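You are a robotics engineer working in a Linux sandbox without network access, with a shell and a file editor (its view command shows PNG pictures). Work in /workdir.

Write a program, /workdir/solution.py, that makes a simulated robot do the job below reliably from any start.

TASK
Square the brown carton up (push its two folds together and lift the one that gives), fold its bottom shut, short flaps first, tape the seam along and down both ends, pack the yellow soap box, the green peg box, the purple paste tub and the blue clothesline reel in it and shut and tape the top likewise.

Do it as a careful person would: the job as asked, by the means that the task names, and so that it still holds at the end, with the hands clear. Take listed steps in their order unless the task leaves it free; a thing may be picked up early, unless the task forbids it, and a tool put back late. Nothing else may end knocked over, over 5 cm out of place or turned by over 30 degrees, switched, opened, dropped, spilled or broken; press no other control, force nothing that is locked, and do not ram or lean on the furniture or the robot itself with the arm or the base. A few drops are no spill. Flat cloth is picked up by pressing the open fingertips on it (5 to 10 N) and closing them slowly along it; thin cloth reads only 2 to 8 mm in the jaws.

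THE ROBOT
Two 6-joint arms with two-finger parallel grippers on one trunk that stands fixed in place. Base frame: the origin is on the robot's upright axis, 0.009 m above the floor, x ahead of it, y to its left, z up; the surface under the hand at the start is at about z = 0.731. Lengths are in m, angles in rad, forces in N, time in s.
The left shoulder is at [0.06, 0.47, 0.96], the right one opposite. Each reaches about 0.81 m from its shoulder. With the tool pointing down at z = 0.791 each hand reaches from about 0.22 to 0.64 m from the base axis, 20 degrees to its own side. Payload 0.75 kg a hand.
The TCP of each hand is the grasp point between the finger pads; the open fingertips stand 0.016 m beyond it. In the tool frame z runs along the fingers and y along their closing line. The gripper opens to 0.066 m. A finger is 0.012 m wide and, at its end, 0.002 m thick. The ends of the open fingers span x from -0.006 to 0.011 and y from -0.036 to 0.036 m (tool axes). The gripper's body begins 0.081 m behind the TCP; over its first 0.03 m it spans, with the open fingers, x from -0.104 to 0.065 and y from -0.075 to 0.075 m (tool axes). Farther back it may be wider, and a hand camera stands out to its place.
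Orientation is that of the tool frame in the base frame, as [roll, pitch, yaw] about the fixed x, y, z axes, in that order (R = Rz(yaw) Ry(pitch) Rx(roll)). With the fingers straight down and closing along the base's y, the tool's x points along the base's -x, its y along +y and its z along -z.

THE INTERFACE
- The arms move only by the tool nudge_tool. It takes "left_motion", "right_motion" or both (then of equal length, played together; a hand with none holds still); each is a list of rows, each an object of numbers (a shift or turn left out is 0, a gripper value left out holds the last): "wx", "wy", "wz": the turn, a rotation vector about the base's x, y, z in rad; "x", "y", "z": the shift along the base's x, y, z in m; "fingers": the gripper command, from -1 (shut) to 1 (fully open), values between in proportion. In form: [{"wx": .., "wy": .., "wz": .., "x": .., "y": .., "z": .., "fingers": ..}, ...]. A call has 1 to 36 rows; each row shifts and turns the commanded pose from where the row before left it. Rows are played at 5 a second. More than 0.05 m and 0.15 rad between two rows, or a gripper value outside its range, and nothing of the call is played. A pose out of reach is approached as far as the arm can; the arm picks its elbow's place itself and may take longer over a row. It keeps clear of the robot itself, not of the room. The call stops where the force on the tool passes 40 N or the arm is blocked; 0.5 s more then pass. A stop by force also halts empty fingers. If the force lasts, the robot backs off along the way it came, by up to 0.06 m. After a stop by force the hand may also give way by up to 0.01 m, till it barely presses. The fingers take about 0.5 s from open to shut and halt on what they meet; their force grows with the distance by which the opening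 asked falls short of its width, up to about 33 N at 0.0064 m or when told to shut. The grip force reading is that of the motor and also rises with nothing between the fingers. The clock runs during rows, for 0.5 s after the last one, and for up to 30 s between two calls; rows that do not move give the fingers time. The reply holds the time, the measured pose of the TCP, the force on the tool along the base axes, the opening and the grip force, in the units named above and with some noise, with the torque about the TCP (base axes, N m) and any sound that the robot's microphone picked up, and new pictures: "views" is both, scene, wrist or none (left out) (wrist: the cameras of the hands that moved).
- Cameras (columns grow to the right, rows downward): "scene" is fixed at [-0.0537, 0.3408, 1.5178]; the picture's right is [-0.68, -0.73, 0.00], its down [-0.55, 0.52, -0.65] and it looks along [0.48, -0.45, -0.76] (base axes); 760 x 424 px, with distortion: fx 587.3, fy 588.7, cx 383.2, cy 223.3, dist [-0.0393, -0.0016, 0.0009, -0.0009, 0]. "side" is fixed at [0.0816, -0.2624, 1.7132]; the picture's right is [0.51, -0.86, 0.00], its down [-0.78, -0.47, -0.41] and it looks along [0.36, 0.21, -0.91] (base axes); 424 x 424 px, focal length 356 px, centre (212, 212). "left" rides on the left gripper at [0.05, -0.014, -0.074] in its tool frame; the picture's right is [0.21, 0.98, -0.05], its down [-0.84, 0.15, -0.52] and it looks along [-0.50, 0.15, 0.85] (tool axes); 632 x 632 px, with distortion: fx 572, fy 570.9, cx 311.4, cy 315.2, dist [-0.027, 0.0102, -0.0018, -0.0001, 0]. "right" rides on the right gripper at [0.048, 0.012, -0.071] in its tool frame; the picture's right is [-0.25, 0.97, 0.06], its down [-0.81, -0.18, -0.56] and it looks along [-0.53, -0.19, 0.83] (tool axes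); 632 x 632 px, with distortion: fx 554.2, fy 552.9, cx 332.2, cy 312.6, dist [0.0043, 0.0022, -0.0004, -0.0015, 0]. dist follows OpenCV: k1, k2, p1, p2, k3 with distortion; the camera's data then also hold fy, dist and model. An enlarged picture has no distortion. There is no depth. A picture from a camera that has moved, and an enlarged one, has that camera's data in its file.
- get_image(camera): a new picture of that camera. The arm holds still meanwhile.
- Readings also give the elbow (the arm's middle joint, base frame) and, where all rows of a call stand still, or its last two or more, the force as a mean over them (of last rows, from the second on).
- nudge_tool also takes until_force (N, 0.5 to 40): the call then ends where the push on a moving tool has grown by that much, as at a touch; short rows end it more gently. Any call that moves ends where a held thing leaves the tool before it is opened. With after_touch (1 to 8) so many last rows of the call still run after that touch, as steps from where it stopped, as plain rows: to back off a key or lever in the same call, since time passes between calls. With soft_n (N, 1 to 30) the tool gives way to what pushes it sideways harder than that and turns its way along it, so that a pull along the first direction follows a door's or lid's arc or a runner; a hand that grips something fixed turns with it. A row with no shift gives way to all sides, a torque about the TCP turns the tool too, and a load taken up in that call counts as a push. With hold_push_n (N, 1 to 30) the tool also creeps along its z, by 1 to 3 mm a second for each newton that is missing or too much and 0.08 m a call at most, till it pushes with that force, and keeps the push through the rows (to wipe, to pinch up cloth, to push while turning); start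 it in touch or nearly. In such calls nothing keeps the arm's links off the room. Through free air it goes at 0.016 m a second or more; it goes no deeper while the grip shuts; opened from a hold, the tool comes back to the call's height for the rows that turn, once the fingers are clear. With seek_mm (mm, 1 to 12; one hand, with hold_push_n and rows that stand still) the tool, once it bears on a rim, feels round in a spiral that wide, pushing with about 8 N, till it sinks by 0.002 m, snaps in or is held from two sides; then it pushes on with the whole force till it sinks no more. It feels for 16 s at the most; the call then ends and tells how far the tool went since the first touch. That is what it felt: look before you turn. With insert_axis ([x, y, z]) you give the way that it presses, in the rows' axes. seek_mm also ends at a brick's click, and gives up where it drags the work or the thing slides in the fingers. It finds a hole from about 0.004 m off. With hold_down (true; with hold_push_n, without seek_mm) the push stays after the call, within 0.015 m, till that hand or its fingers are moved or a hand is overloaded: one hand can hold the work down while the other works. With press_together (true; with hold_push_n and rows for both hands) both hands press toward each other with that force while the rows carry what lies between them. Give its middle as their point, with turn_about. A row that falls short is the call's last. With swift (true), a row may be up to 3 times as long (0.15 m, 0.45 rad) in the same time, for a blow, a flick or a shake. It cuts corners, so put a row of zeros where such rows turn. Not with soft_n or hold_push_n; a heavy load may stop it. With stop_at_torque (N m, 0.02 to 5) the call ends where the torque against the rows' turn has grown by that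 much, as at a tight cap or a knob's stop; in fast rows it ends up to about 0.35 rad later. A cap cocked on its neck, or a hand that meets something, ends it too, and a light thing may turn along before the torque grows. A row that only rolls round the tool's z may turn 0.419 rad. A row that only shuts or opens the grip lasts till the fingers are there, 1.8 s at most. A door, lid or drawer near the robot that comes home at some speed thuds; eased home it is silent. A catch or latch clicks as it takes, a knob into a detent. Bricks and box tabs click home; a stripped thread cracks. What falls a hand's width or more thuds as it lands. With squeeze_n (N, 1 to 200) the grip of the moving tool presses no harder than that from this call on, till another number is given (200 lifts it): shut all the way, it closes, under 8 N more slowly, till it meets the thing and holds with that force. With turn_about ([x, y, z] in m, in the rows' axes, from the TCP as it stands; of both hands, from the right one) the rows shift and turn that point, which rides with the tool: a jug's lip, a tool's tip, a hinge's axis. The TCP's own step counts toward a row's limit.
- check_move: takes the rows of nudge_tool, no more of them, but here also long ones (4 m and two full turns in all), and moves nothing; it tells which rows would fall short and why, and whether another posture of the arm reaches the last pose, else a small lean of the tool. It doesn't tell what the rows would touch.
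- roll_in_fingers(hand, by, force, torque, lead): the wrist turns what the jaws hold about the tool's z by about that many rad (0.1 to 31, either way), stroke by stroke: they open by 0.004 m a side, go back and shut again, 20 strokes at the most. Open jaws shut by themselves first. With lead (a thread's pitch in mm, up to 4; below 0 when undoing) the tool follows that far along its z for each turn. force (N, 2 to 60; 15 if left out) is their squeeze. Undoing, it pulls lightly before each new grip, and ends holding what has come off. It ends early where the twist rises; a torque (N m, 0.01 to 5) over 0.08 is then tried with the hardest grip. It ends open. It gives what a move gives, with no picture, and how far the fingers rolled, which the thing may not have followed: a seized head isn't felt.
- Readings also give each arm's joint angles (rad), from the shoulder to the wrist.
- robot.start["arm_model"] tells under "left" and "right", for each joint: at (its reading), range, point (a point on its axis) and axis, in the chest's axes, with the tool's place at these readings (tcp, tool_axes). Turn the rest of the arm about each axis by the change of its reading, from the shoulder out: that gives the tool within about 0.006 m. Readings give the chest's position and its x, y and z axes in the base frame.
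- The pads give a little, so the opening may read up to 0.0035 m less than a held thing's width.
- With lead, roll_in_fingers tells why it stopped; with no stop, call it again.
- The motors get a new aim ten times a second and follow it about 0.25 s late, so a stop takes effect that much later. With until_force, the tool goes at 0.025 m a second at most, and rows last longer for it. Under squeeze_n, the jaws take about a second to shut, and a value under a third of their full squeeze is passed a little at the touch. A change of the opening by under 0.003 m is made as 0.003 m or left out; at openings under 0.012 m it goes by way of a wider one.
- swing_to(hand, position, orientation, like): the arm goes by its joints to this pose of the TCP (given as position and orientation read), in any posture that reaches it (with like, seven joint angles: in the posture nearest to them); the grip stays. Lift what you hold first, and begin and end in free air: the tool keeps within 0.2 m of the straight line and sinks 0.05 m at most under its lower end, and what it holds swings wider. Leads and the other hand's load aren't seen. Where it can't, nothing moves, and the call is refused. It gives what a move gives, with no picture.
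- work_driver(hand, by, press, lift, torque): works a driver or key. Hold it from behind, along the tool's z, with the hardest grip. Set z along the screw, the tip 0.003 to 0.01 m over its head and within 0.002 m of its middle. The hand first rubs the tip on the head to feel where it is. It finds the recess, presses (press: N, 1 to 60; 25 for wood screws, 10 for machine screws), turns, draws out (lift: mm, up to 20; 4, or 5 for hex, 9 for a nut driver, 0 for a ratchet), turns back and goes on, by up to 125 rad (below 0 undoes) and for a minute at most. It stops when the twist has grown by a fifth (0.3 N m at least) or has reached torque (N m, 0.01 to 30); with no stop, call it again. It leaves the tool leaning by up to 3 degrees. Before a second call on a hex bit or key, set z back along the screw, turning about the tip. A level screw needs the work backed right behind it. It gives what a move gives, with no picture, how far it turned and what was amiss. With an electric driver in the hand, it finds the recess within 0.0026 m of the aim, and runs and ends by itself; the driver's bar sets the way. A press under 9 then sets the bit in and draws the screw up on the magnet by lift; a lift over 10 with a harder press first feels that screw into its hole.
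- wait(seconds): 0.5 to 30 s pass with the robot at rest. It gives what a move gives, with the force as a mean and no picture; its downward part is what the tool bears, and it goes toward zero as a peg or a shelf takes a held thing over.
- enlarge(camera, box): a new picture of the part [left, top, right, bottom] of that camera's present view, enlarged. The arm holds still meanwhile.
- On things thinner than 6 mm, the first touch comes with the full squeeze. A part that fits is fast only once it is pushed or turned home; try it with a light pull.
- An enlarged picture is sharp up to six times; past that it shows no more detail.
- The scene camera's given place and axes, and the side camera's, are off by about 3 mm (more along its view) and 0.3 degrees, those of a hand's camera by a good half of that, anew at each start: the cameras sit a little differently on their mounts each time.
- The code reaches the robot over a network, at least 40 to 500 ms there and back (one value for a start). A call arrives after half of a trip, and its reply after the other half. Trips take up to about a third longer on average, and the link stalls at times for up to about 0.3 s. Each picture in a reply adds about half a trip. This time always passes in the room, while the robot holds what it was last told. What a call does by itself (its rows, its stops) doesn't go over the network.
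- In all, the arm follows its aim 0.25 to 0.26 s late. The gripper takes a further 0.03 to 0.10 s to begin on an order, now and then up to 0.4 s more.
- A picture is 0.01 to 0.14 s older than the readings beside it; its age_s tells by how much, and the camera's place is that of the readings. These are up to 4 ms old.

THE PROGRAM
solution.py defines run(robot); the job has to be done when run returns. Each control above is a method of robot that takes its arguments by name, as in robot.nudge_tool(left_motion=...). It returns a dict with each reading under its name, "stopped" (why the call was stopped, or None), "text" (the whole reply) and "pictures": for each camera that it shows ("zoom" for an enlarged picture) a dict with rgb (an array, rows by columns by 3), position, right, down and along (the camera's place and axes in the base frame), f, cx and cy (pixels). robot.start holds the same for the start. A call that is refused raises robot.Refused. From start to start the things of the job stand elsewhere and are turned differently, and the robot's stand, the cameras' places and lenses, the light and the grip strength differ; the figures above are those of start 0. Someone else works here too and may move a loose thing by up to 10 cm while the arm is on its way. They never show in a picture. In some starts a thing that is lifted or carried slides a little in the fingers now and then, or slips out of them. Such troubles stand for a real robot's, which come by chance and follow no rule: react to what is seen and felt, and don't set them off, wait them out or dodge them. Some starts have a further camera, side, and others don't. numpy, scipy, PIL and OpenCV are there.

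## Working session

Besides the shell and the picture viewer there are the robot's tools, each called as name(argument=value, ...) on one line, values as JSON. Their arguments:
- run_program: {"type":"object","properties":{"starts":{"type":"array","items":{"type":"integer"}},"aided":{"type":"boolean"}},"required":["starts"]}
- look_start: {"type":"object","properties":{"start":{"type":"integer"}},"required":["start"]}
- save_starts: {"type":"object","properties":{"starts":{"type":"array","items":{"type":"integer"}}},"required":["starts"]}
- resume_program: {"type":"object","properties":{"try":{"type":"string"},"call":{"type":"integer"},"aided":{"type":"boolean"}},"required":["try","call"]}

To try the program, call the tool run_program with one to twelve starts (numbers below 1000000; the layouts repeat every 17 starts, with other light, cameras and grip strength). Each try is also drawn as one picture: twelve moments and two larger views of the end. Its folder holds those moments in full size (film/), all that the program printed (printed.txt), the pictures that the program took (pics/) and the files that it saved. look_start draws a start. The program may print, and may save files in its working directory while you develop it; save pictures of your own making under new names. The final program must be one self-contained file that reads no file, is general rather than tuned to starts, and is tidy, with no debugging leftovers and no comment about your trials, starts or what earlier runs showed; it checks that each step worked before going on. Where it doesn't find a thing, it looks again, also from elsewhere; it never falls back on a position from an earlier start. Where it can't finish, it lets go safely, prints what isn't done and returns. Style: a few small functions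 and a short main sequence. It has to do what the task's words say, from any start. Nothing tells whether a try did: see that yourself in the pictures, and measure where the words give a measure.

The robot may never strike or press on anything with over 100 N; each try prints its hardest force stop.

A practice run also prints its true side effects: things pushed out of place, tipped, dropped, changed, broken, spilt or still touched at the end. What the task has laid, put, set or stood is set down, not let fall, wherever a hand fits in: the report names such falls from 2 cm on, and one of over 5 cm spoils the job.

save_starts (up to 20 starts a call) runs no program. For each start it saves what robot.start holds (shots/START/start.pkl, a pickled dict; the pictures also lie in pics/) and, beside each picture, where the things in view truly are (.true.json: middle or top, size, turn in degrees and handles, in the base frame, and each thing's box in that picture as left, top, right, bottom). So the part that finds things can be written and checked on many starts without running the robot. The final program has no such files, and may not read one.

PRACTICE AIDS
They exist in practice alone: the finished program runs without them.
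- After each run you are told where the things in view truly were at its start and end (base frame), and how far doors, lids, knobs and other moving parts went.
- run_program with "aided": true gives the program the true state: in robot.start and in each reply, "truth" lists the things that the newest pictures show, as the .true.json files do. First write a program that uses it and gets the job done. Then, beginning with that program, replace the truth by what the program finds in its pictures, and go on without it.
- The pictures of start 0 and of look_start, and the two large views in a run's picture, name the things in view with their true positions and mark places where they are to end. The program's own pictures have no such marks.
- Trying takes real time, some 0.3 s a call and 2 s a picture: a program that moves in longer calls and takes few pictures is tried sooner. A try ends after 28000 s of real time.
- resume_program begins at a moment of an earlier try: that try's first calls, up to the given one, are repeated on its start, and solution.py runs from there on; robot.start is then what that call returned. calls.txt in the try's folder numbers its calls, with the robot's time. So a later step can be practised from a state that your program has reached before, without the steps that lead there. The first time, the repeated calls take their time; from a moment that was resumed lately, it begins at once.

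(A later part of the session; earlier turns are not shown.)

```bash
cd /workdir && cat dev/dbg.py && cat dev/d && cat dev/m
```

```text
import pickle, os, json, time
from core import *
np.set_printoptions(precision=4,suppress=True,linewidth=220)
from lib import proj, rays, onz, imsave, load
class Dev(Motion):
    """Motion with logging, truth and resume state"""
    def __init__(s,robot,state=None):
        s.dry=type(robot).__name__=='Fake'; s.n=0; s.T={}; s.mem={}; s.verbose=True
        Motion.__init__(s,robot)
        if state:
            import glob
            run,n=state; f=glob.glob(f'/workdir/runs/{run}*/st/{n}.pkl')[0]
            d=pickle.load(open(f,'rb')); s.n=d['n']; s.T=d['T']; s.mem=d['mem']
            for h in HANDS: s.arms[h].__dict__.update(d['arms'][h]); s.arms[h].sure=False
        else:
            for k in('scene','side'):
                c=robot.start['pictures'].get(k)
                if c: s.mem[k]={a:v for a,v in c.items() if a!='rgb'}; s.mem[k]['shape']=c['rgb'].shape[:2]
        s.upd(robot.start)
    def upd(s,r):
        for t in r.get('truth') or []: s.T[t.get('name','carton leaflet')]=dict(t,n=s.n)
    def save(s):
        os.makedirs('st',exist_ok=True)
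        pickle.dump(dict(n=s.n,T=s.T,mem=s.mem,arms={h:a.__dict__ for h,a in s.arms.items()},reply={k:v for k,v in s.reply.items() if k!='pictures'}),open(f'st/{s.n}.pkl','wb'))
    def call(s,name,**k):
        r=Motion.call(s,name,**k); s.n+=1; s.upd(r); s.save()
        known=('stops so far','t:','left_','right_','chest','left joints allow','right joints allow')
        ex=[l for l in r['text'].split('\n') if l and not l.startswith(known)] if name not in('get_image','enlarge') else []
        if ex: print(f'[{s.n}]',' / '.join(e.split('; the commanded')[0][:150] for e in ex))
        return r
    def show(s,tag='',hands=HANDS):
        for h in hands:
            M=s.measured(h); T=s.tool(h)
            print(f'[{s.n}] t={s.reply["t"]:.0f} {tag} {h[0]} p',M[:3,3].round(3),'e',np.round((M[:3,3]-T[:3,3])*1e3),'r',np.round(np.degrees(rotvec(M[:3,:3]@T[:3,:3].T)),1),'F',s.force(h),'w',s.width(h))
    def pic(s,cam): return s.call('get_image',camera=cam)['pictures'][cam]
    def zoomat(s,cam,p,w=220):
        c=s.mem[cam]; H,W=c['shape']; h=w*H/W; u=proj(c,p)[0]; x=np.clip(u[0]-w/2,0,W-w); y=np.clip(u[1]-h/2,0,H-h)
        return s.call('enlarge',camera=cam,box=[int(v) for v in (x,y,x+w,y+h)])['pictures']['zoom']
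    def carton(s,cam=None):
        if cam: s.pic(cam)
        o=[]
        for k,t in s.T.items():
            if t['n']!=s.n: continue
            if 'now' in t: o.append(f"{k[13:].replace(' flap','').replace(' bottom','B').replace(' top','T').replace(' wall','W')}={t['now']:.0f}")
            elif k in('brown carton',): o.append(f" c:{t.get('centre',t.get('top'))} y{t['yaw']} t{t.get('tilt')}")
        print('    ',s.n,' '.join(sorted(o)))
    def sync(s):
        for h,a in s.arms.items():
            T=a.tool(a.q-a.offset-a.droop(a.q))
            s.call('swing_to',hand=h,position=list(map(float,T[:3,3])),orientation=list(map(float,Rotation.from_matrix(T[:3,:3]).as_euler('xyz'))),like=list(map(float,np.insert(a.q*a.signs,2,0))))
            a.sent=T
    def room(s):
        """obstacles from truth"""
        zt=s.mem.setdefault('zt',s.T['brown carton']['foot_top_z'][0])
        B=[block(np.eye(4),(0,-1.2,zt-.2),(1.5,1.2,zt)),block(np.eye(4),(-.3,-.62,.5),(.178,.62,.835))]
        for k in('yellow soap box','green peg box','purple paste tub','blue clothesline reel','goods board'):
            if k in s.T: t=s.T[k]; B.append((pose(t['centre'],rot(Z,t['yaw'])),vec(*t['size'])/2))
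        if 'carton leaflet' not in s.T:
            c=s.T['brown carton']; s.T['carton leaflet']=dict(centre=vec(*c['centre'])+rot(Z,c['yaw']+90)@vec(.3,-.12,0),yaw=c['yaw'],size=[.42,.193,.265],n=-1)
        t=s.T['carton leaflet']; L=pose((*t['centre'][:2],zt),rot(Z,(t['yaw']+180)%180-90))
        B.append(block(L@pose((-t['size'][1]/2,0,0),rot(Y,np.degrees(np.arctan2(.14,.265)))),(0,-.21,0),(.02,.21,.3)))
        return B
    def goto(s,h,cands,extra=(),opening=None,enough=.0,other=None):
        """cands: pose | stroke | list of (cost,stroke)"""
        if isinstance(cands,np.ndarray): cands=[cands]
        if isinstance(cands[0],np.ndarray): cands=[(0,cands)]
        c,st,path=s.choose(h,cands,s.room(),opening,other,enough)
        if path is None:
            for c,st in cands[:2]: print(s.arms[h].postures(np.array(st))[:,0].round(2))
            raise Failed('unreachable '+h)
        if s.dry: print('   goto',h,'cand',[i for i,x in enumerate(cands) if x[1] is st],'cost',round(c,2),path[0].round(2),path[-1].round(2),'gap',gap(s.arms[h].balls(path,opening),s.room(),other).min().round(3))
        if opening is not None and opening!=s.arms[h].opening: s.grip({h:opening})
        s.travel(h,path[0],s.room()+list(extra)); return st
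    def offsets(s,left,right):
        for h,o in (('left',left),('right',right)): s.arms[h].offset=np.radians(o); s.arms[h].q=s.joints(h)
    def resync(s,h):
        Motion.resync(s,h)
        if s.n: s.save()
    def tips(s,C):
        I=np.linalg.inv(C); return ' '.join(f"{h[0]}{(place(I@s.measured(h),(0,0,.016))*1e3).round()} P{(I[:3,:3]@s.arms[h].push).round()+0}" for h in HANDS).replace('. ',' ').replace('.]',']')
    def box(s,cam='side',tag='',quiet=False):
        """true box frame (x to top flaps, y to left wall, z to back wall; origin centre), wall angle"""
        if cam: s.pic(cam)
        nm=max(t['n'] for k,t in s.T.items() if k.startswith('brown'))
        T={k[13:]:t for k,t in s.T.items() if k.startswith('brown') and t['n']==nm}
        a=next((180-T[k]['now'] if k[0]=='b' else T[k]['now'] for k in('back wall','left wall','right wall') if k in T),s.mem.get('a',90))
        d=.17*vec(0,-np.cos(np.radians(a)),np.sin(np.radians(a))); mid=dict(front=-d/2,back=d/2,left=.12*Y,right=-.12*Y); A=[];B=[]
        for w,c in mid.items():
            for e,sg in(('top',1),('bottom',-1)):
                k=f'{w} {e} flap'
                if k in T: A.append(c+X*sg*(.0505 if w in('front','back') else .0465)); B.append(T[k]['pivot'])
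        if '' in T: A.append(-d/2-.002*Z); B.append(T['']['centre'])
        A=np.array(A);B=np.array(B); R=Rotation.align_vectors(B-B.mean(0),A-A.mean(0))[0].as_matrix(); M=pose(B.mean(0)-R@A.mean(0),R)
        yaw=np.degrees(np.arctan(-R[0,1]/R[1,1])); s.mem['a']=a; fl=lambda e:' '.join(f"{w[0]}{T[f'{w} {e} flap']['now']:.0f}" for w in mid if f'{w} {e} flap' in T)
        if not quiet: print('  ',s.n,tag,'a',round(a,1),(M[:3,3]*1e3).round().astype(int),f'yaw{yaw:.0f} tilt{np.degrees(np.arccos(min(1,abs(R[2,0])))):.0f}',*([] if all(abs(t['now'])<2 for k,t in T.items() if 'flap' in k) else ['B:',fl('bottom'),'T:',fl('top')]),'|',s.tips(pose(M[:3,3]+.0505*Z,rot(Z,yaw))))
        return M,a
    def stand(s,tag='',cam='side',guess=None):
        """frame of standing box: origin on table, y along length (to the left), z up"""
        if s.dry:
            if guess is not None: s.guess=guess
            if hasattr(s,'guess'): return s.guess
        B,a=s.box(cam,tag); y=B[:3,1]*np.sign(B[1,1]); return pose((B[0,3],B[1,3],s.mem['C'][2,3]),rot(Z,np.degrees(np.arctan2(-y[0],y[1]))))
    def rim(s,tag='',guess=None,cam='side'):
        """frame at the centre of the upper opening (long hinge level)"""
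        if s.dry:
            if guess is not None: s.guess=guess
            if hasattr(s,'guess'): return s.guess
        B,a=s.box(cam,tag); y=B[:3,1]*np.sign(B[1,1]); return pose(B[:3,3]+.0505*Z,rot(Z,np.degrees(np.arctan2(-y[0],y[1]))))
    def move(s,strokes,*a,**k):
        try: return Motion.move(s,strokes,*a,**k)
        except Failed:
            for h,st in strokes.items(): print('DRY',h,s.arms[h].q.round(2)); print(s.arms[h].postures(np.array(st))[:,int(s.arms[h].q[4]<0)].round(2))
            raise
#!/bin/bash
python3 /workdir/dev/dry.py "$@" 2>&1 | grep -i 'goto\|error\|fail\|nan\|solution.py\|^ *\[\|DRY' | cut -c1-200
#!/bin/bash
# m cols scale [glob...] : montage of newest run's pictures into pics/a.png
d=$(ls -d /workdir/runs/* | tail -1); [ -n "$R" ] && d=$(ls -d /workdir/runs/$R* | tail -1); cd $d/pics; c=$1; s=$2; shift; shift
if [ $# -eq 0 ]; then f=$(ls *.png | grep -v '^000'); else f=$(ls $@); fi
python3 /workdir/dev/mont.py /workdir/pics/a.png $c $s $f
```

```bash
cd /workdir && cat dev/steps.py
```

```text
from dbg import *
I=np.interp; O=np.zeros(3); P=itertools.product
def outline(K,up=.088): return [block(K,(-.089,-.124,-.19),(.089,.124,up))]
def short_flap(K,s,a):
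    """frame of the short flap at end s: z along the flap, y outward"""
    return K@pose(R=rot(Z,90-90*s))@pose((0,.12,-.004),rot(X,a))
def long_flap(K,s,a): return K@pose(R=rot(Z,-90*s))@pose((0,.085,0),rot(X,a))
def fold_short(m,K):
    st={}
    for h in HANDS:
        s=m.arms[h].side
        def stroke(turn,roll,steep):
            out=[]
            for a,off in [(0,.035),(0,.003)]+[(a,.003) for a in (0,8,16,24,32,40,50,60,70,80,90,98)]+[(75,.003),(50,.005),(40,.03)]:
                R=K[:3,:3]@aim(-90*s+turn,min(steep,28+.7*a),roll)
                out.append(tip_at(place(short_flap(K,s,a),(0,off,.064))+R[:,1]*np.sign(R[2,1])*.02,R))
            return out
        st[h]=m.goto(h,[(abs(t)/20+(50-p)/10,stroke(t,r,p)) for t,r,p in P((0,-15,15,-30,30),(90,-90),(50,40,30))],outline(K),.04)
    m.move({h:st[h][1:2] for h in HANDS},.05); m.follow({h:st[h][2:8] for h in HANDS}); m.box(tag=40); m.follow({h:st[h][8:-3] for h in HANDS}); m.box(tag=98)
    m.call('wait',seconds=20)
    m.move({h:st[h][-3:-1] for h in HANDS},.05,push=dict(left=O,right=O)); m.move({h:st[h][-1:] for h in HANDS},.05)
    m.move({h:[pose(K[:3,:3]@vec(0,.08*m.arms[h].side,.04))@m.tool(h)] for h in HANDS})
def crease(m,K,s):
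    def stroke(lean,tilt):
        R=rot(Y,-lean)@rot(X,s*tilt)@aim(90,90,90)
        return [K@tip_at((.024,s*(.122+y),z-.004),R) for y,z in [(0,.1),(-.008,.05),(-.013,.03),(-.019,.012),(-.019,-.002),(-.02,-.014),(-.02,-.023),(-.019,-.03),(-.016,-.033),(-.013,-.036),(-.013,-.038),(-.013,-.038),(-.022,-.025),(-.022,.1)]]
    st=m.goto('right',[(abs(t-5)/5,stroke(25,t)) for t in (5,15,-5)],outline(K),.066)
    m.move(dict(right=st[1:2])); m.follow(dict(right=st[2:6]))
    m.grip(dict(right=.044)); m.follow(dict(right=st[6:9])); m.grip(dict(right=.026)); m.follow(dict(right=st[9:-2])); m.box(tag='deep')
    for i in (0,1): m.call('wait',seconds=30)
    m.grip(dict(right=.066)); m.move(dict(right=st[-2:-1]),push=dict(right=O)); m.move(dict(right=st[-1:]))
def fold_long(m,K):
    st={}
    for h in HANDS:
        s=m.arms[h].side
        def pinch(down,roll):
            T=pose(R=rot(Z,90))@tip_at((0,.097,.072-down*.0002),aim(-90,down,roll)); out=pose(-.05*Z)
            return [long_flap(K,s,0)@T@out]+[long_flap(K,s,a)@T for a in (0,10,20,30,40,50,60,70,78,80,50)]+[long_flap(K,s,50)@T@out]
        st[h]=m.goto(h,[(abs(d-10)/10,pinch(d,r)) for d,r in P((-20,-10,0,10,20),(0,180))],outline(K),.04)
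    m.follow({h:st[h][1:2]*2 for h in HANDS},3); m.grip(dict(left=0,right=0)); m.box(tag='pinch')
    m.press({h:m.arms[h].push-2*Z for h in HANDS})
    m.follow({h:st[h][2:6] for h in HANDS},4); m.box(tag=40); m.follow({h:st[h][6:-2] for h in HANDS},4); m.box(tag=80)
    for i in (0,1): m.call('wait',seconds=30)
    m.move({h:st[h][-2:-1] for h in HANDS},.06,push=dict(left=O,right=O)); m.grip(dict(left=.03,right=.03)); m.move({h:st[h][-1:] for h in HANDS})
def hold_seam(m,K):
    def hold(turn,down):
        R=K[:3,:3]@aim(-90+turn,down,0)
        return [tip_at(place(K,(0,.07,z)),R) for z in (.1,.07,.065,.045,.03,.015,.006)]
    H=m.goto('left',[(abs(t)/10+abs(d-40)/10,hold(t,d)) for t,d in P((0,-15,15,-30),(25,33,40,50))],outline(K,.07),.066)
    m.follow(dict(left=H[1:]),10); m.press(dict(left=-10*Z)); m.box(tag='held')
ROLLER=vec(.2345,-.0335,-.001)
GUN_BALLS=np.array([[x,0,0,.018] for x in (-.05,-.02,.01)]+[[.125+.03*np.cos(a),.025+.03*np.sin(a),0,.034] for a in np.arange(6)*np.pi/3]+[[.19,-.015,0,.03],[.228,-.025,0,.03]])
def gun_frame(m,cam='side'):
    if cam: m.pic(cam)
    t=m.T['red tape gun']; return pose(t['handles'][0],rot(Z,t['yaw']))
def gun_block(G): return [block(G,(-.06,-.015,-.03),(.07,.015,.015)),block(G,(.07,-.047,-.03),(.25,.082,.03))]
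def carry_gun(m,held):
    a=m.arms['right']; m.mem['held']=held; Hi=np.linalg.inv(held)
    a.mass,a.mass_at,a.push_at=.4,place(Hi,(.12,.015,0)),place(Hi,ROLLER); a.load=np.c_[place(Hi,GUN_BALLS[:,:3]),GUN_BALLS[:,3]]
def take_gun(m,K):
    G=m.mem['gun']=gun_frame(m); R=rot(Y,-18)@aim(0,90)
    st=m.goto('right',[G@pose(p,R) for p in [(.04,0,.09),(.04,0,-.006),(.066,0,-.006),(.055,0,.15)]],outline(K,.005)+gun_block(G),.045)
    m.follow(dict(right=st[1:2]*2),4); m.grip(dict(right=.031)); m.move(dict(right=st[2:3]),.025); m.grip(dict(right=0))
    G2=gun_frame(m); H=np.linalg.inv(G2)@m.measured('right'); print('rel',H[:3,3],m.width('right'))
    carry_gun(m,pose((.055,0,-.008),rot(Y,-24)@aim(0,90)))
    m.move(dict(right=st[3:]),.08,push=dict(right=O))
def gun_at(m,K,y,z,e,lean=0,x=0):
    R=rot(Y,-lean)@rot(X,e)@np.array([-Y,Z,-X]).T
    return K@pose((x,y,z),R)@pose(-ROLLER)@m.mem['held']
def roller(m,K):
    t=m.T['red tape gun']; Ki=np.linalg.inv(K); G=Ki@m.measured('right')@np.linalg.inv(m.mem['held'])
    print('      roller',(place(G,ROLLER)*1e3).round(),'handle err',((place(Ki,t['handles'][0])-G[:3,3])*1e3).round(),'centre in gun',(place(np.linalg.inv(G)@Ki,t['centre'])*1e3).round(),t['n']==m.n,'w',m.width('right'),'F',(Ki[:3,:3]@m.force('right')).round())
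def set_up(m,x,y,yaw):
    zt=m.mem['C'][2,3]; G=pose((-.0505,0,.087))@pose((-.068,0,0),aim(25,0,-90))
    Bt=lambda yaw,th,up: pose((x,y,zt+.1355+up),rot(Z,yaw)@rot(Y,th))
    m.move(dict(right=[Bt(yaw*d,87,.022)@G for d in (.5,1)]),.1); B2=Bt(yaw,86,.004); m.move(dict(right=[B2@G]),.05)
    for i in range(3):
        B,a=m.box(quiet=True); B2=B2@pose((90.5-a)*.003*Y); m.move(dict(right=[B2@G]),.03)
    B2=pose(B2[:3,3]-.004*Z,Bt(yaw,90,0)[:3,:3]); m.move(dict(right=[B2@G]),.03)
    m.grip(dict(right=.05)); m.move(dict(right=[pose(.045*Z)@B2@pose((-.1185,0,.087),rot(Y,-25)@aim(25,0,-90))]),.1)
def close_up(m,K):
    fold_short(m,K); m.move(dict(left=[pose((-.03,.12,0))@m.tool('left')]))
    for s in (-1,1): crease(m,m.rim('rest'),s)
    fold_long(m,m.rim('rest'))
def true_gun(m):
    """gun frame in the tool from truth (handle + centre)"""
    t=m.T['red tape gun']; T=m.measured('right'); Gi=m.mem['held']@np.linalg.inv(T)
    h,c=place(Gi,t['handles'][0]),place(Gi,t['centre']); d=c-h-vec(.0936,.0165,0)
    D=pose(h,Rotation.from_rotvec((0,-d[2]/.0936,d[1]/.0936)).as_matrix())
    return np.linalg.inv(D)@m.mem['held']
def roller(m,K):
    H=true_gun(m); G=np.linalg.inv(K)@m.measured('right')@np.linalg.inv(H)
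    print('      roller',(place(G,ROLLER)*1e3).round(),'e',round(np.degrees(np.arctan2(-G[2,0],-G[1,0]))),'alpha',round(np.degrees(np.arctan2(H[0,2],-H[2,2]))),'twist',round(np.degrees(H[0,1]),1),'w',m.width('right'),'F',(K[:3,:3].T@m.force('right')).round())
def swept(m,h,poses):
    a=m.arms[h]; path=a.trace(fine({h:[a.tool()]+poses})[0][h],a.q)[::3]; c,r=a.balls(path)
    return c.reshape(1,-1,3),np.tile(r,len(c))-.01
def true_gun(m):
    t=m.T['red tape gun']; T=m.measured('right'); Gi=m.mem['held']@np.linalg.inv(T)
    if m.dry: return m.mem['held']
    h,c=place(Gi,t['handles'][0]),place(Gi,t['centre']); d=c-h-vec(.0936,.0165,0)
    D=pose(h,Rotation.from_rotvec((0,-d[2]/.0936,d[1]/.0936)).as_matrix())
    return np.linalg.inv(D)@m.mem['held']
def take_gun(m,K):
    G=m.mem['gun']=gun_frame(m)
    def stroke(twist):
        R=rot(Z,twist)@rot(Y,-18)@aim(0,90,180)
        return [G@pose(p,R) for p in [(.04,0,.09),(.04,0,-.006),(.053,0,-.006),(.053,0,.15)]]
    st=m.goto('right',[(abs(t)/4,stroke(t)) for t in (0,4,-4,8,-8,12,-12)],outline(K,.07)+gun_block(G),.045)
    m.follow(dict(right=st[1:2]*2),4); m.grip(dict(right=.033)); m.move(dict(right=st[2:3]),.025); m.grip(dict(right=0))
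    G2=gun_frame(m); H=np.linalg.inv(G2)@m.measured('right'); print('rel',H[:3,3],m.width('right')); m.pic('right')
    carry_gun(m,pose((.055,0,-.008),rot(Y,-21)@aim(0,90,180)))
    m.move(dict(right=st[3:]),.08,push=dict(right=O)); m.pic('right')
def tape_path():
    """roller centre (y, z), inward normal angle, gun elevation"""
    r=.0125; P=[(-.122-r,z,0,92) for z in (-.055,-.03,-.01)]
    P+=[(-.122-r*np.cos(a),.002+r*np.sin(a),np.degrees(a),92) for a in np.radians([0,30,60,90])]
    P+=[(y,.002+r,90,I(y,(-.122,.1),(92,30))) for y in (-.09,-.06,-.03,0,.03,.06,.09)]
    P+=[(.122-r*np.cos(a),.002+r*np.sin(a),np.degrees(a),30) for a in np.radians([90,120,150,180])]
    return P+[(.122+r,z,180,30) for z in (-.01,-.03,-.055)]

def tape(m,K):
    g=lambda *a: gun_at(m,K,*a); N=lambda n,f: dict(right=K[:3,:3]@vec(0,np.cos(np.radians(n)),-np.sin(np.radians(n)))*f)
    def see(tag,*cams):
        m.box(tag=tag); roller(m,K)
        for c in cams: m.zoomat(c,place(K,(0,.03,-.02)),170 if c=='side' else 300)
    T=tape_path()
    m.move(dict(right=[g(-.15,-.055,92)]),.06); m.follow(dict(right=[g(-.14,-.055,92),g(-.1345,-.055,92)]),3); m.press(N(0,7)); see('wall')
    for i,(y,z,n,e) in enumerate(T):
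        m.move(dict(right=[g(y,z,e)]),.04,push=N(n,6 if n%90<1 else 5))
        if y==-.03:
            see('mid')
            def hold(turn,down,roll):
                R=K[:3,:3]@aim(-90+turn,down,roll); return [tip_at(place(K,(.062,.07,z)),R) for z in (.04,.004)]
            m.move(dict(left=[pose(.04*Z)@m.tool('left')]),push=dict(left=O))
            H=m.goto('left',[(abs(d-40)/20,hold(t,d,r)) for t,d,r in P((0,-15,-30,-45),(20,30,40,50),(0,45,90))],outline(K,.005),.01,.02,swept(m,'right',[g(y,z,e) for y,z,n,e in T[i:]]))
            m.follow(dict(left=H[1:]*2),3); m.press(dict(left=m.arms['left'].push-13*Z)); see('side hold')
        if n==180: see('last')
    m.move(dict(right=[g(.16,-.055,30)]),.04,push=dict(right=O)); m.move(dict(right=[g(.16,-.055,30,0,-.1)]),.05); see('cut','scene','side')
def take_gun(m,K):
    G=m.mem['gun']=gun_frame(m); R=rot(Y,-34)@aim(0,90)
    st=m.goto('right',[G@pose(p,R) for p in [(.046,0,.09),(.046,0,.0),(.046,0,-.005),(.046,0,.15)]],outline(K,.07)+gun_block(G),.042)
    m.follow(dict(right=st[1:2]*2),3); m.grip(dict(right=.033)); m.move(dict(right=st[2:3]),.025); m.grip(dict(right=0))
    G2=gun_frame(m); H=np.linalg.inv(G2)@m.measured('right'); print('rel',H[:3,3],m.width('right')); m.pic('right')
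    carry_gun(m,pose((.046,0,-.005),R))
    m.move(dict(right=st[3:]),.08,push=dict(right=O)); m.pic('right')
def tape_path():
    """roller centre (y, z), inward normal angle, gun elevation, lean"""
    r=.0125; P=[(-.122-r,z,0,78,0) for z in (-.05,-.03,-.01)]
    P+=[(-.122-r*np.cos(a),.002+r*np.sin(a),np.degrees(a),78,0) for a in np.radians([0,30,60,90])]
    P+=[(y,.002+r,90,I(y,(-.122,-.03),(78,90)),0) for y in (-.09,-.06,-.03,0,.03,.06,.09)]
    P+=[(.122-r*np.cos(a),.002+r*np.sin(a),np.degrees(a),90-(np.degrees(a)-90)*52/90,(np.degrees(a)-90)/15) for a in np.radians([90,120,150,180])]
    return P+[(.122+r,z,180,38,8) for z in (-.01,-.03,-.05)]
def tape(m,K):
    g=lambda *a: gun_at(m,K,*a); N=lambda n,f: dict(right=K[:3,:3]@vec(0,np.cos(np.radians(n)),-np.sin(np.radians(n)))*f)
    def see(tag,*cams):
        if m.dry: return
        m.box(tag=tag); roller(m,K)
        for c in cams: m.zoomat(c,place(K,(0,.03,-.02)),170 if c=='side' else 300)
    T=tape_path()
    m.move(dict(right=[g(-.15,-.05,78)]),.06); m.follow(dict(right=[g(-.14,-.05,78),g(-.1345,-.05,78)]),3); m.press(N(0,7)); see('wall')
    for i,(y,z,n,e,l) in enumerate(T):
        m.move(dict(right=[g(y,z,e,l)]),.04,push=N(n,6 if n%90<1 else 5))
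        if y==-.03:
            see('mid')
            def hold(turn,down,roll):
                R=K[:3,:3]@aim(-90+turn,down,roll); return [tip_at(place(K,(.062,.07,z)),R) for z in (.04,.004)]
            m.move(dict(left=[pose(.04*Z)@m.tool('left')]),push=dict(left=O))
            H=m.goto('left',[(abs(d-40)/20,hold(t,d,r)) for t,d,r in P((0,-15,-30,-45),(20,30,40,50),(0,45,90))],outline(K,.005),.01,.02,swept(m,'right',[g(y,z,e,l) for y,z,n,e,l in T[i:]]))
            m.follow(dict(left=H[1:]*2),3); m.press(dict(left=m.arms['left'].push-13*Z)); see('side hold')
        if n>90 or y==.09 or i in(2,4,6): m.pic('side'); print(m.n,end=''); roller(m,K)
    m.move(dict(right=[g(.15,-.05,36,12)]),.04,push=dict(right=O)); m.move(dict(right=[g(.16,-.05,36,12,-.1)]),.05); see('cut','scene','side')
FACES=[(9*Y,[(-.1345,z,80,0) for z in (-.034,-.02,-.006)]),
       (-6*Z,[(y,.0145,I(y,(-.11,-.05),(80,86)),0) for y in np.linspace(-.11,.11,6)]),
       (-6*Y,[(.1345,z,38,13) for z in (-.01,-.03,-.05)])]
def tape(m,K):
    g=lambda *a: gun_at(m,K,*a); Rk=K[:3,:3]
    def see(tag):
        if m.dry: return
        m.pic('side'); print(m.n,tag,end=''); roller(m,K)
    def roll(f,pts,mid=None):
        off=lambda d,T: pose(-d*Rk@unit(f))@T; T=[g(*p) for p in pts]
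        m.move(dict(right=[off(.012,T[0])]),.08); m.follow(dict(right=[off(.006,T[0]),T[0]]),2)
        m.follow(dict(right=T[:1]),3,.04,Rk@f); see('start'); m.follow(dict(right=T[1:3]),3,.04,Rk@f)
        if mid: mid(); m.follow(dict(right=T[3:]),3,.04,Rk@f)
        see('end'); m.move(dict(right=[off(.012,T[-1])]),.05,push=dict(right=O))
    def aside():
        def hold(turn,down,roll):
            R=Rk@aim(-90+turn,down,roll); return [tip_at(place(K,(.062,.07,z)),R) for z in (.04,.004)]
        m.move(dict(left=[pose(.04*Z)@m.tool('left')]),push=dict(left=O))
        H=m.goto('left',[(abs(d-40)/20,hold(t,d,r)) for t,d,r in P((0,-15,-30,-45),(20,30,40,50),(0,45,90))],outline(K,.005),.01,.02,swept(m,'right',[g(*p) for p in FACES[1][1][3:]+[(.15,.027,50,12)]+FACES[2][1]]))
        m.follow(dict(left=H[1:]),3); m.follow(dict(left=H[1:]),2,bear=-12*Z); m.box(tag='side hold')
    roll(*FACES[0]); m.move(dict(right=[g(-.145,.027,80)])); roll(*FACES[1],aside); m.box(tag='top')
    m.move(dict(right=[g(.15,.027,50,12)])); roll(*FACES[2]); m.box(tag='last')
    for y,z,e in [(.15,-.065,50),(.156,-.075,65),(.158,-.08,80),(.16,-.08,95),(.16,-.08,110),(.18,-.02,90),(.18,.06,80)]:
        m.move(dict(right=[g(y,z,e,I(e,(40,80),(13,0)))]),.08)
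        if 'snap' in m.reply['text']: print('cut at',y,z,e)
def put_gun(m,K):
    G=m.mem['gun']; H=m.mem['held']
    st=m.goto('right',[pose(z*Z)@G@H for z in (.08,.012,.005,-.002)],outline(K,.005))
    m.move(dict(right=st[1:2]),.06); m.follow(dict(right=st[2:]),2,.03)
    a=m.arms['right']; m.press(dict(right=-4*Z)); a.mass,a.push,a.push_at,a.load=0.,O,.016*Z,np.zeros((0,4))
    m.grip(dict(right=.042)); m.move(dict(right=[pose(G[:3,:3]@vec(-.01,0,.1))@m.tool('right')])); print(G[:3,3],gun_frame(m)[:3,3])
def flip(m,K,x,y,yaw):
    zt=m.mem['C'][2,3]; A=K@pose(-.062*Z); E=pose((x,y,zt+.064),rot(Z,yaw)); top=.21
    def stroke(h,sense,roll):
        s=m.arms[h].side; G=lambda out,tilt: tip_at((0,s*(.122+out+.015*abs(np.sin(np.radians(tilt)))),0),aim(-90*s,tilt,roll))
        mids=blend(A,E,np.linspace(0,1,7)); mids[:,2,3]=zt+top
        Ef=E@pose(R=rot(Y,180))
        return [A@G(.03,0),A@G(0,0)]+[T@pose(R=rot(Y,sense*30*i))@G(0,0) for i,T in enumerate(mids)]+[pose(.03*Z)@Ef@G(0,-26),Ef@G(0,-26),Ef@G(.025,-26),pose(.1*Z)@Ef@G(.03,-26)]
    st={h:m.goto(h,[(0,stroke(h,1,r)) for r in (90,-90)],outline(K,.005),.03) for h in HANDS}
    m.follow({h:[blend(st[h][0],st[h][1],[.8])[0],st[h][1]] for h in HANDS},2); m.box(tag='at')
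    sq=lambda T,f:{h:-m.arms[h].side*f*T[:3,1] for h in HANDS}
    m.press(sq(K,10)); m.box(tag='squeezed')
    m.move({h:st[h][2:3] for h in HANDS},.06); m.box(tag='up')
    m.move({h:st[h][3:6] for h in HANDS},.08); m.box(tag='90')
    m.move({h:st[h][6:9] for h in HANDS},.08,push=sq(E,10)); m.box(tag='180')
    m.move({h:st[h][9:10] for h in HANDS},.08); m.box(tag='low')
    m.move({h:st[h][10:11] for h in HANDS},.03,push={h:f-2*Z for h,f in sq(E,10).items()}); m.box(tag='down')
    m.press(dict(left=O,right=O)); m.move({h:st[h][11:] for h in HANDS},.08); m.box(tag='free')
GOODS=('yellow soap box','green peg box','purple paste tub','blue clothesline reel')
def fork_stroke(K,s,down,roll):
    def at(a,u,r,d,v):
        return long_flap(K,s,a)@pose((0,-v,0),rot(Z,90))@tip_at((0,u,r),aim(-90,d,roll))
    deep=lambda a,z=-.008,v=.011: at(a,.072,(.024*np.sin(np.radians(a))+z)/np.cos(np.radians(a)),down,v)
    pinch=lambda a,u=.097: at(a,u,.07,10,0)
    return ([at(0,.14,.06,down,.006),at(0,.08,.05,down,.006)],[deep(0,z,.008) for z in (.03,.018,.006,-.004,-.008,-.008)],[deep(a) for a in (10,20,30,40,50)],
            [at(56,.088,.05,(down+10)/2,.011),at(60,.097,.07,10,.011)],[pinch(a) for a in (62,70,78,80)],[pinch(50)],[pinch(50,.15)])
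def fold_long(m,K):
    st={}
    for h in HANDS:
        parts=[fork_stroke(K,m.arms[h].side,d,r) for d,r in P((42,34),(0,180))]
        flat=[(i//2,sum(p,[])) for i,p in enumerate(parts)]
        f=m.goto(h,flat,outline(K),.026); st[h]=next(p for p,c in zip(parts,flat) if c[1] is f)
    S=lambda i:{h:st[h][i] for h in HANDS}
    m.follow(S(0),2); m.follow(S(1),7); m.box(tag='down'); m.pic('left')
    for i in range(5): m.follow({h:st[h][2][i:i+1] for h in HANDS},8); m.box(tag=10*i+10)
    m.pic('left')
    m.follow(S(3),3); m.box(tag='up'); m.follow(S(4),4,grip=dict(left=.006,right=.006)); m.box(tag=80)
    for i in (0,1): m.call('wait',seconds=30)
    m.move(S(5),.06,push=dict(left=O,right=O)); m.grip(dict(left=.03,right=.03)); m.move(S(6)); m.box(tag='free')
def fold_short(m,K):
    st={}
    for h in HANDS:
        s=m.arms[h].side
        def stroke(turn,roll,steep):
            out=[]
            for a,off in [(0,.035),(0,.003)]+[(a,.003) for a in (0,8,16,24,32,40,50,60,70,80,90,96)]+[(75,.003),(50,.005),(40,.03)]:
                R=K[:3,:3]@aim(-90*s+turn,min(steep,28+.7*a),roll)
                out.append(tip_at(place(short_flap(K,s,a),(.038*s,off,.064))+R[:,1]*np.sign(R[2,1])*.02,R))
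            return out
        st[h]=m.goto(h,[(abs(t)/20+(50-p)/10,stroke(t,r,p)) for t,r,p in P((0,-15,15),(90,-90),(35,))],outline(K),.04)
    m.move({h:st[h][1:2] for h in HANDS},.05); m.follow({h:st[h][2:8] for h in HANDS}); m.box(tag=40); m.follow({h:st[h][8:10] for h in HANDS}); m.box(tag=60); m.follow({h:st[h][10:-3] for h in HANDS}); m.box(tag=98)
    m.call('wait',seconds=20); h='right'
    m.move({h:st[h][-3:-1]},.05,push=dict(right=O)); m.move({h:st[h][-1:]},.05)
    m.move({h:[pose(K[:3,:3]@vec(0,-.03,.04))@m.tool(h)]})
def fold_long(m,K,h):
    s=m.arms[h].side
    def pinch(down,roll):
        T=pose(R=rot(Z,90))@tip_at((0,.097,.072-down*.0002),aim(-90,down,roll)); out=pose(-.05*Z); end=50 if s>0 else 68
        return [long_flap(K,s,0)@T@out]+[long_flap(K,s,a)@T for a in (0,10,20,30,40,50,60,70,78,80,end)]+[long_flap(K,s,end)@T@out]
    st=m.goto(h,[(abs(d-10)/10,pinch(d,r)) for d,r in P((-10,0,10,20),(0,180))],outline(K),.04)
    m.follow({h:st[1:2]*2},3); m.grip({h:0}); m.box(tag='pinch')
    m.press({h:m.arms[h].push-2*Z})
    m.follow({h:st[2:6]},4); m.box(tag=40); m.follow({h:st[6:-2]},4); m.box(tag=80)
    return st[-2:]
def close_up(m,K):
    fold_short(m,K); crease(m,m.rim('rest'),-1)
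    near=fold_long(m,m.rim('rest'),'right')
    m.move(dict(left=[pose(.02*Z)@m.tool('left'),pose(K[:3,:3]@vec(0,.13,.03))@m.tool('left')]),push=dict(left=O))
    far=fold_long(m,m.rim('rest'),'left')
    for i in (0,1): m.call('wait',seconds=30)
    m.move(dict(left=far[:1],right=near[:1]),.06,push=dict(left=O)); m.grip(dict(left=.03)); m.move(dict(left=far[1:]))
    K=m.rim('rest')
    def hold(turn,down):
        R=K[:3,:3]@aim(-90+turn,down,0)
        return [tip_at(place(K,(0,.07,z)),R) for z in (.1,.07,.06,.045,.03,.015,.006)]
    H=m.goto('left',[(abs(t)/10+abs(d-40)/10,hold(t,d)) for t,d in P((0,-15,15,-30),(25,33,40,50))],outline(K,.07),.066)
    m.follow(dict(left=H[1:5]),8); m.box(tag='half')
    m.press(dict(right=O)); m.grip(dict(right=.016)); m.move(dict(right=near[1:]),.06)
    m.follow(dict(left=H[5:]),10); m.press(dict(left=-10*Z)); m.box(tag='held')
```

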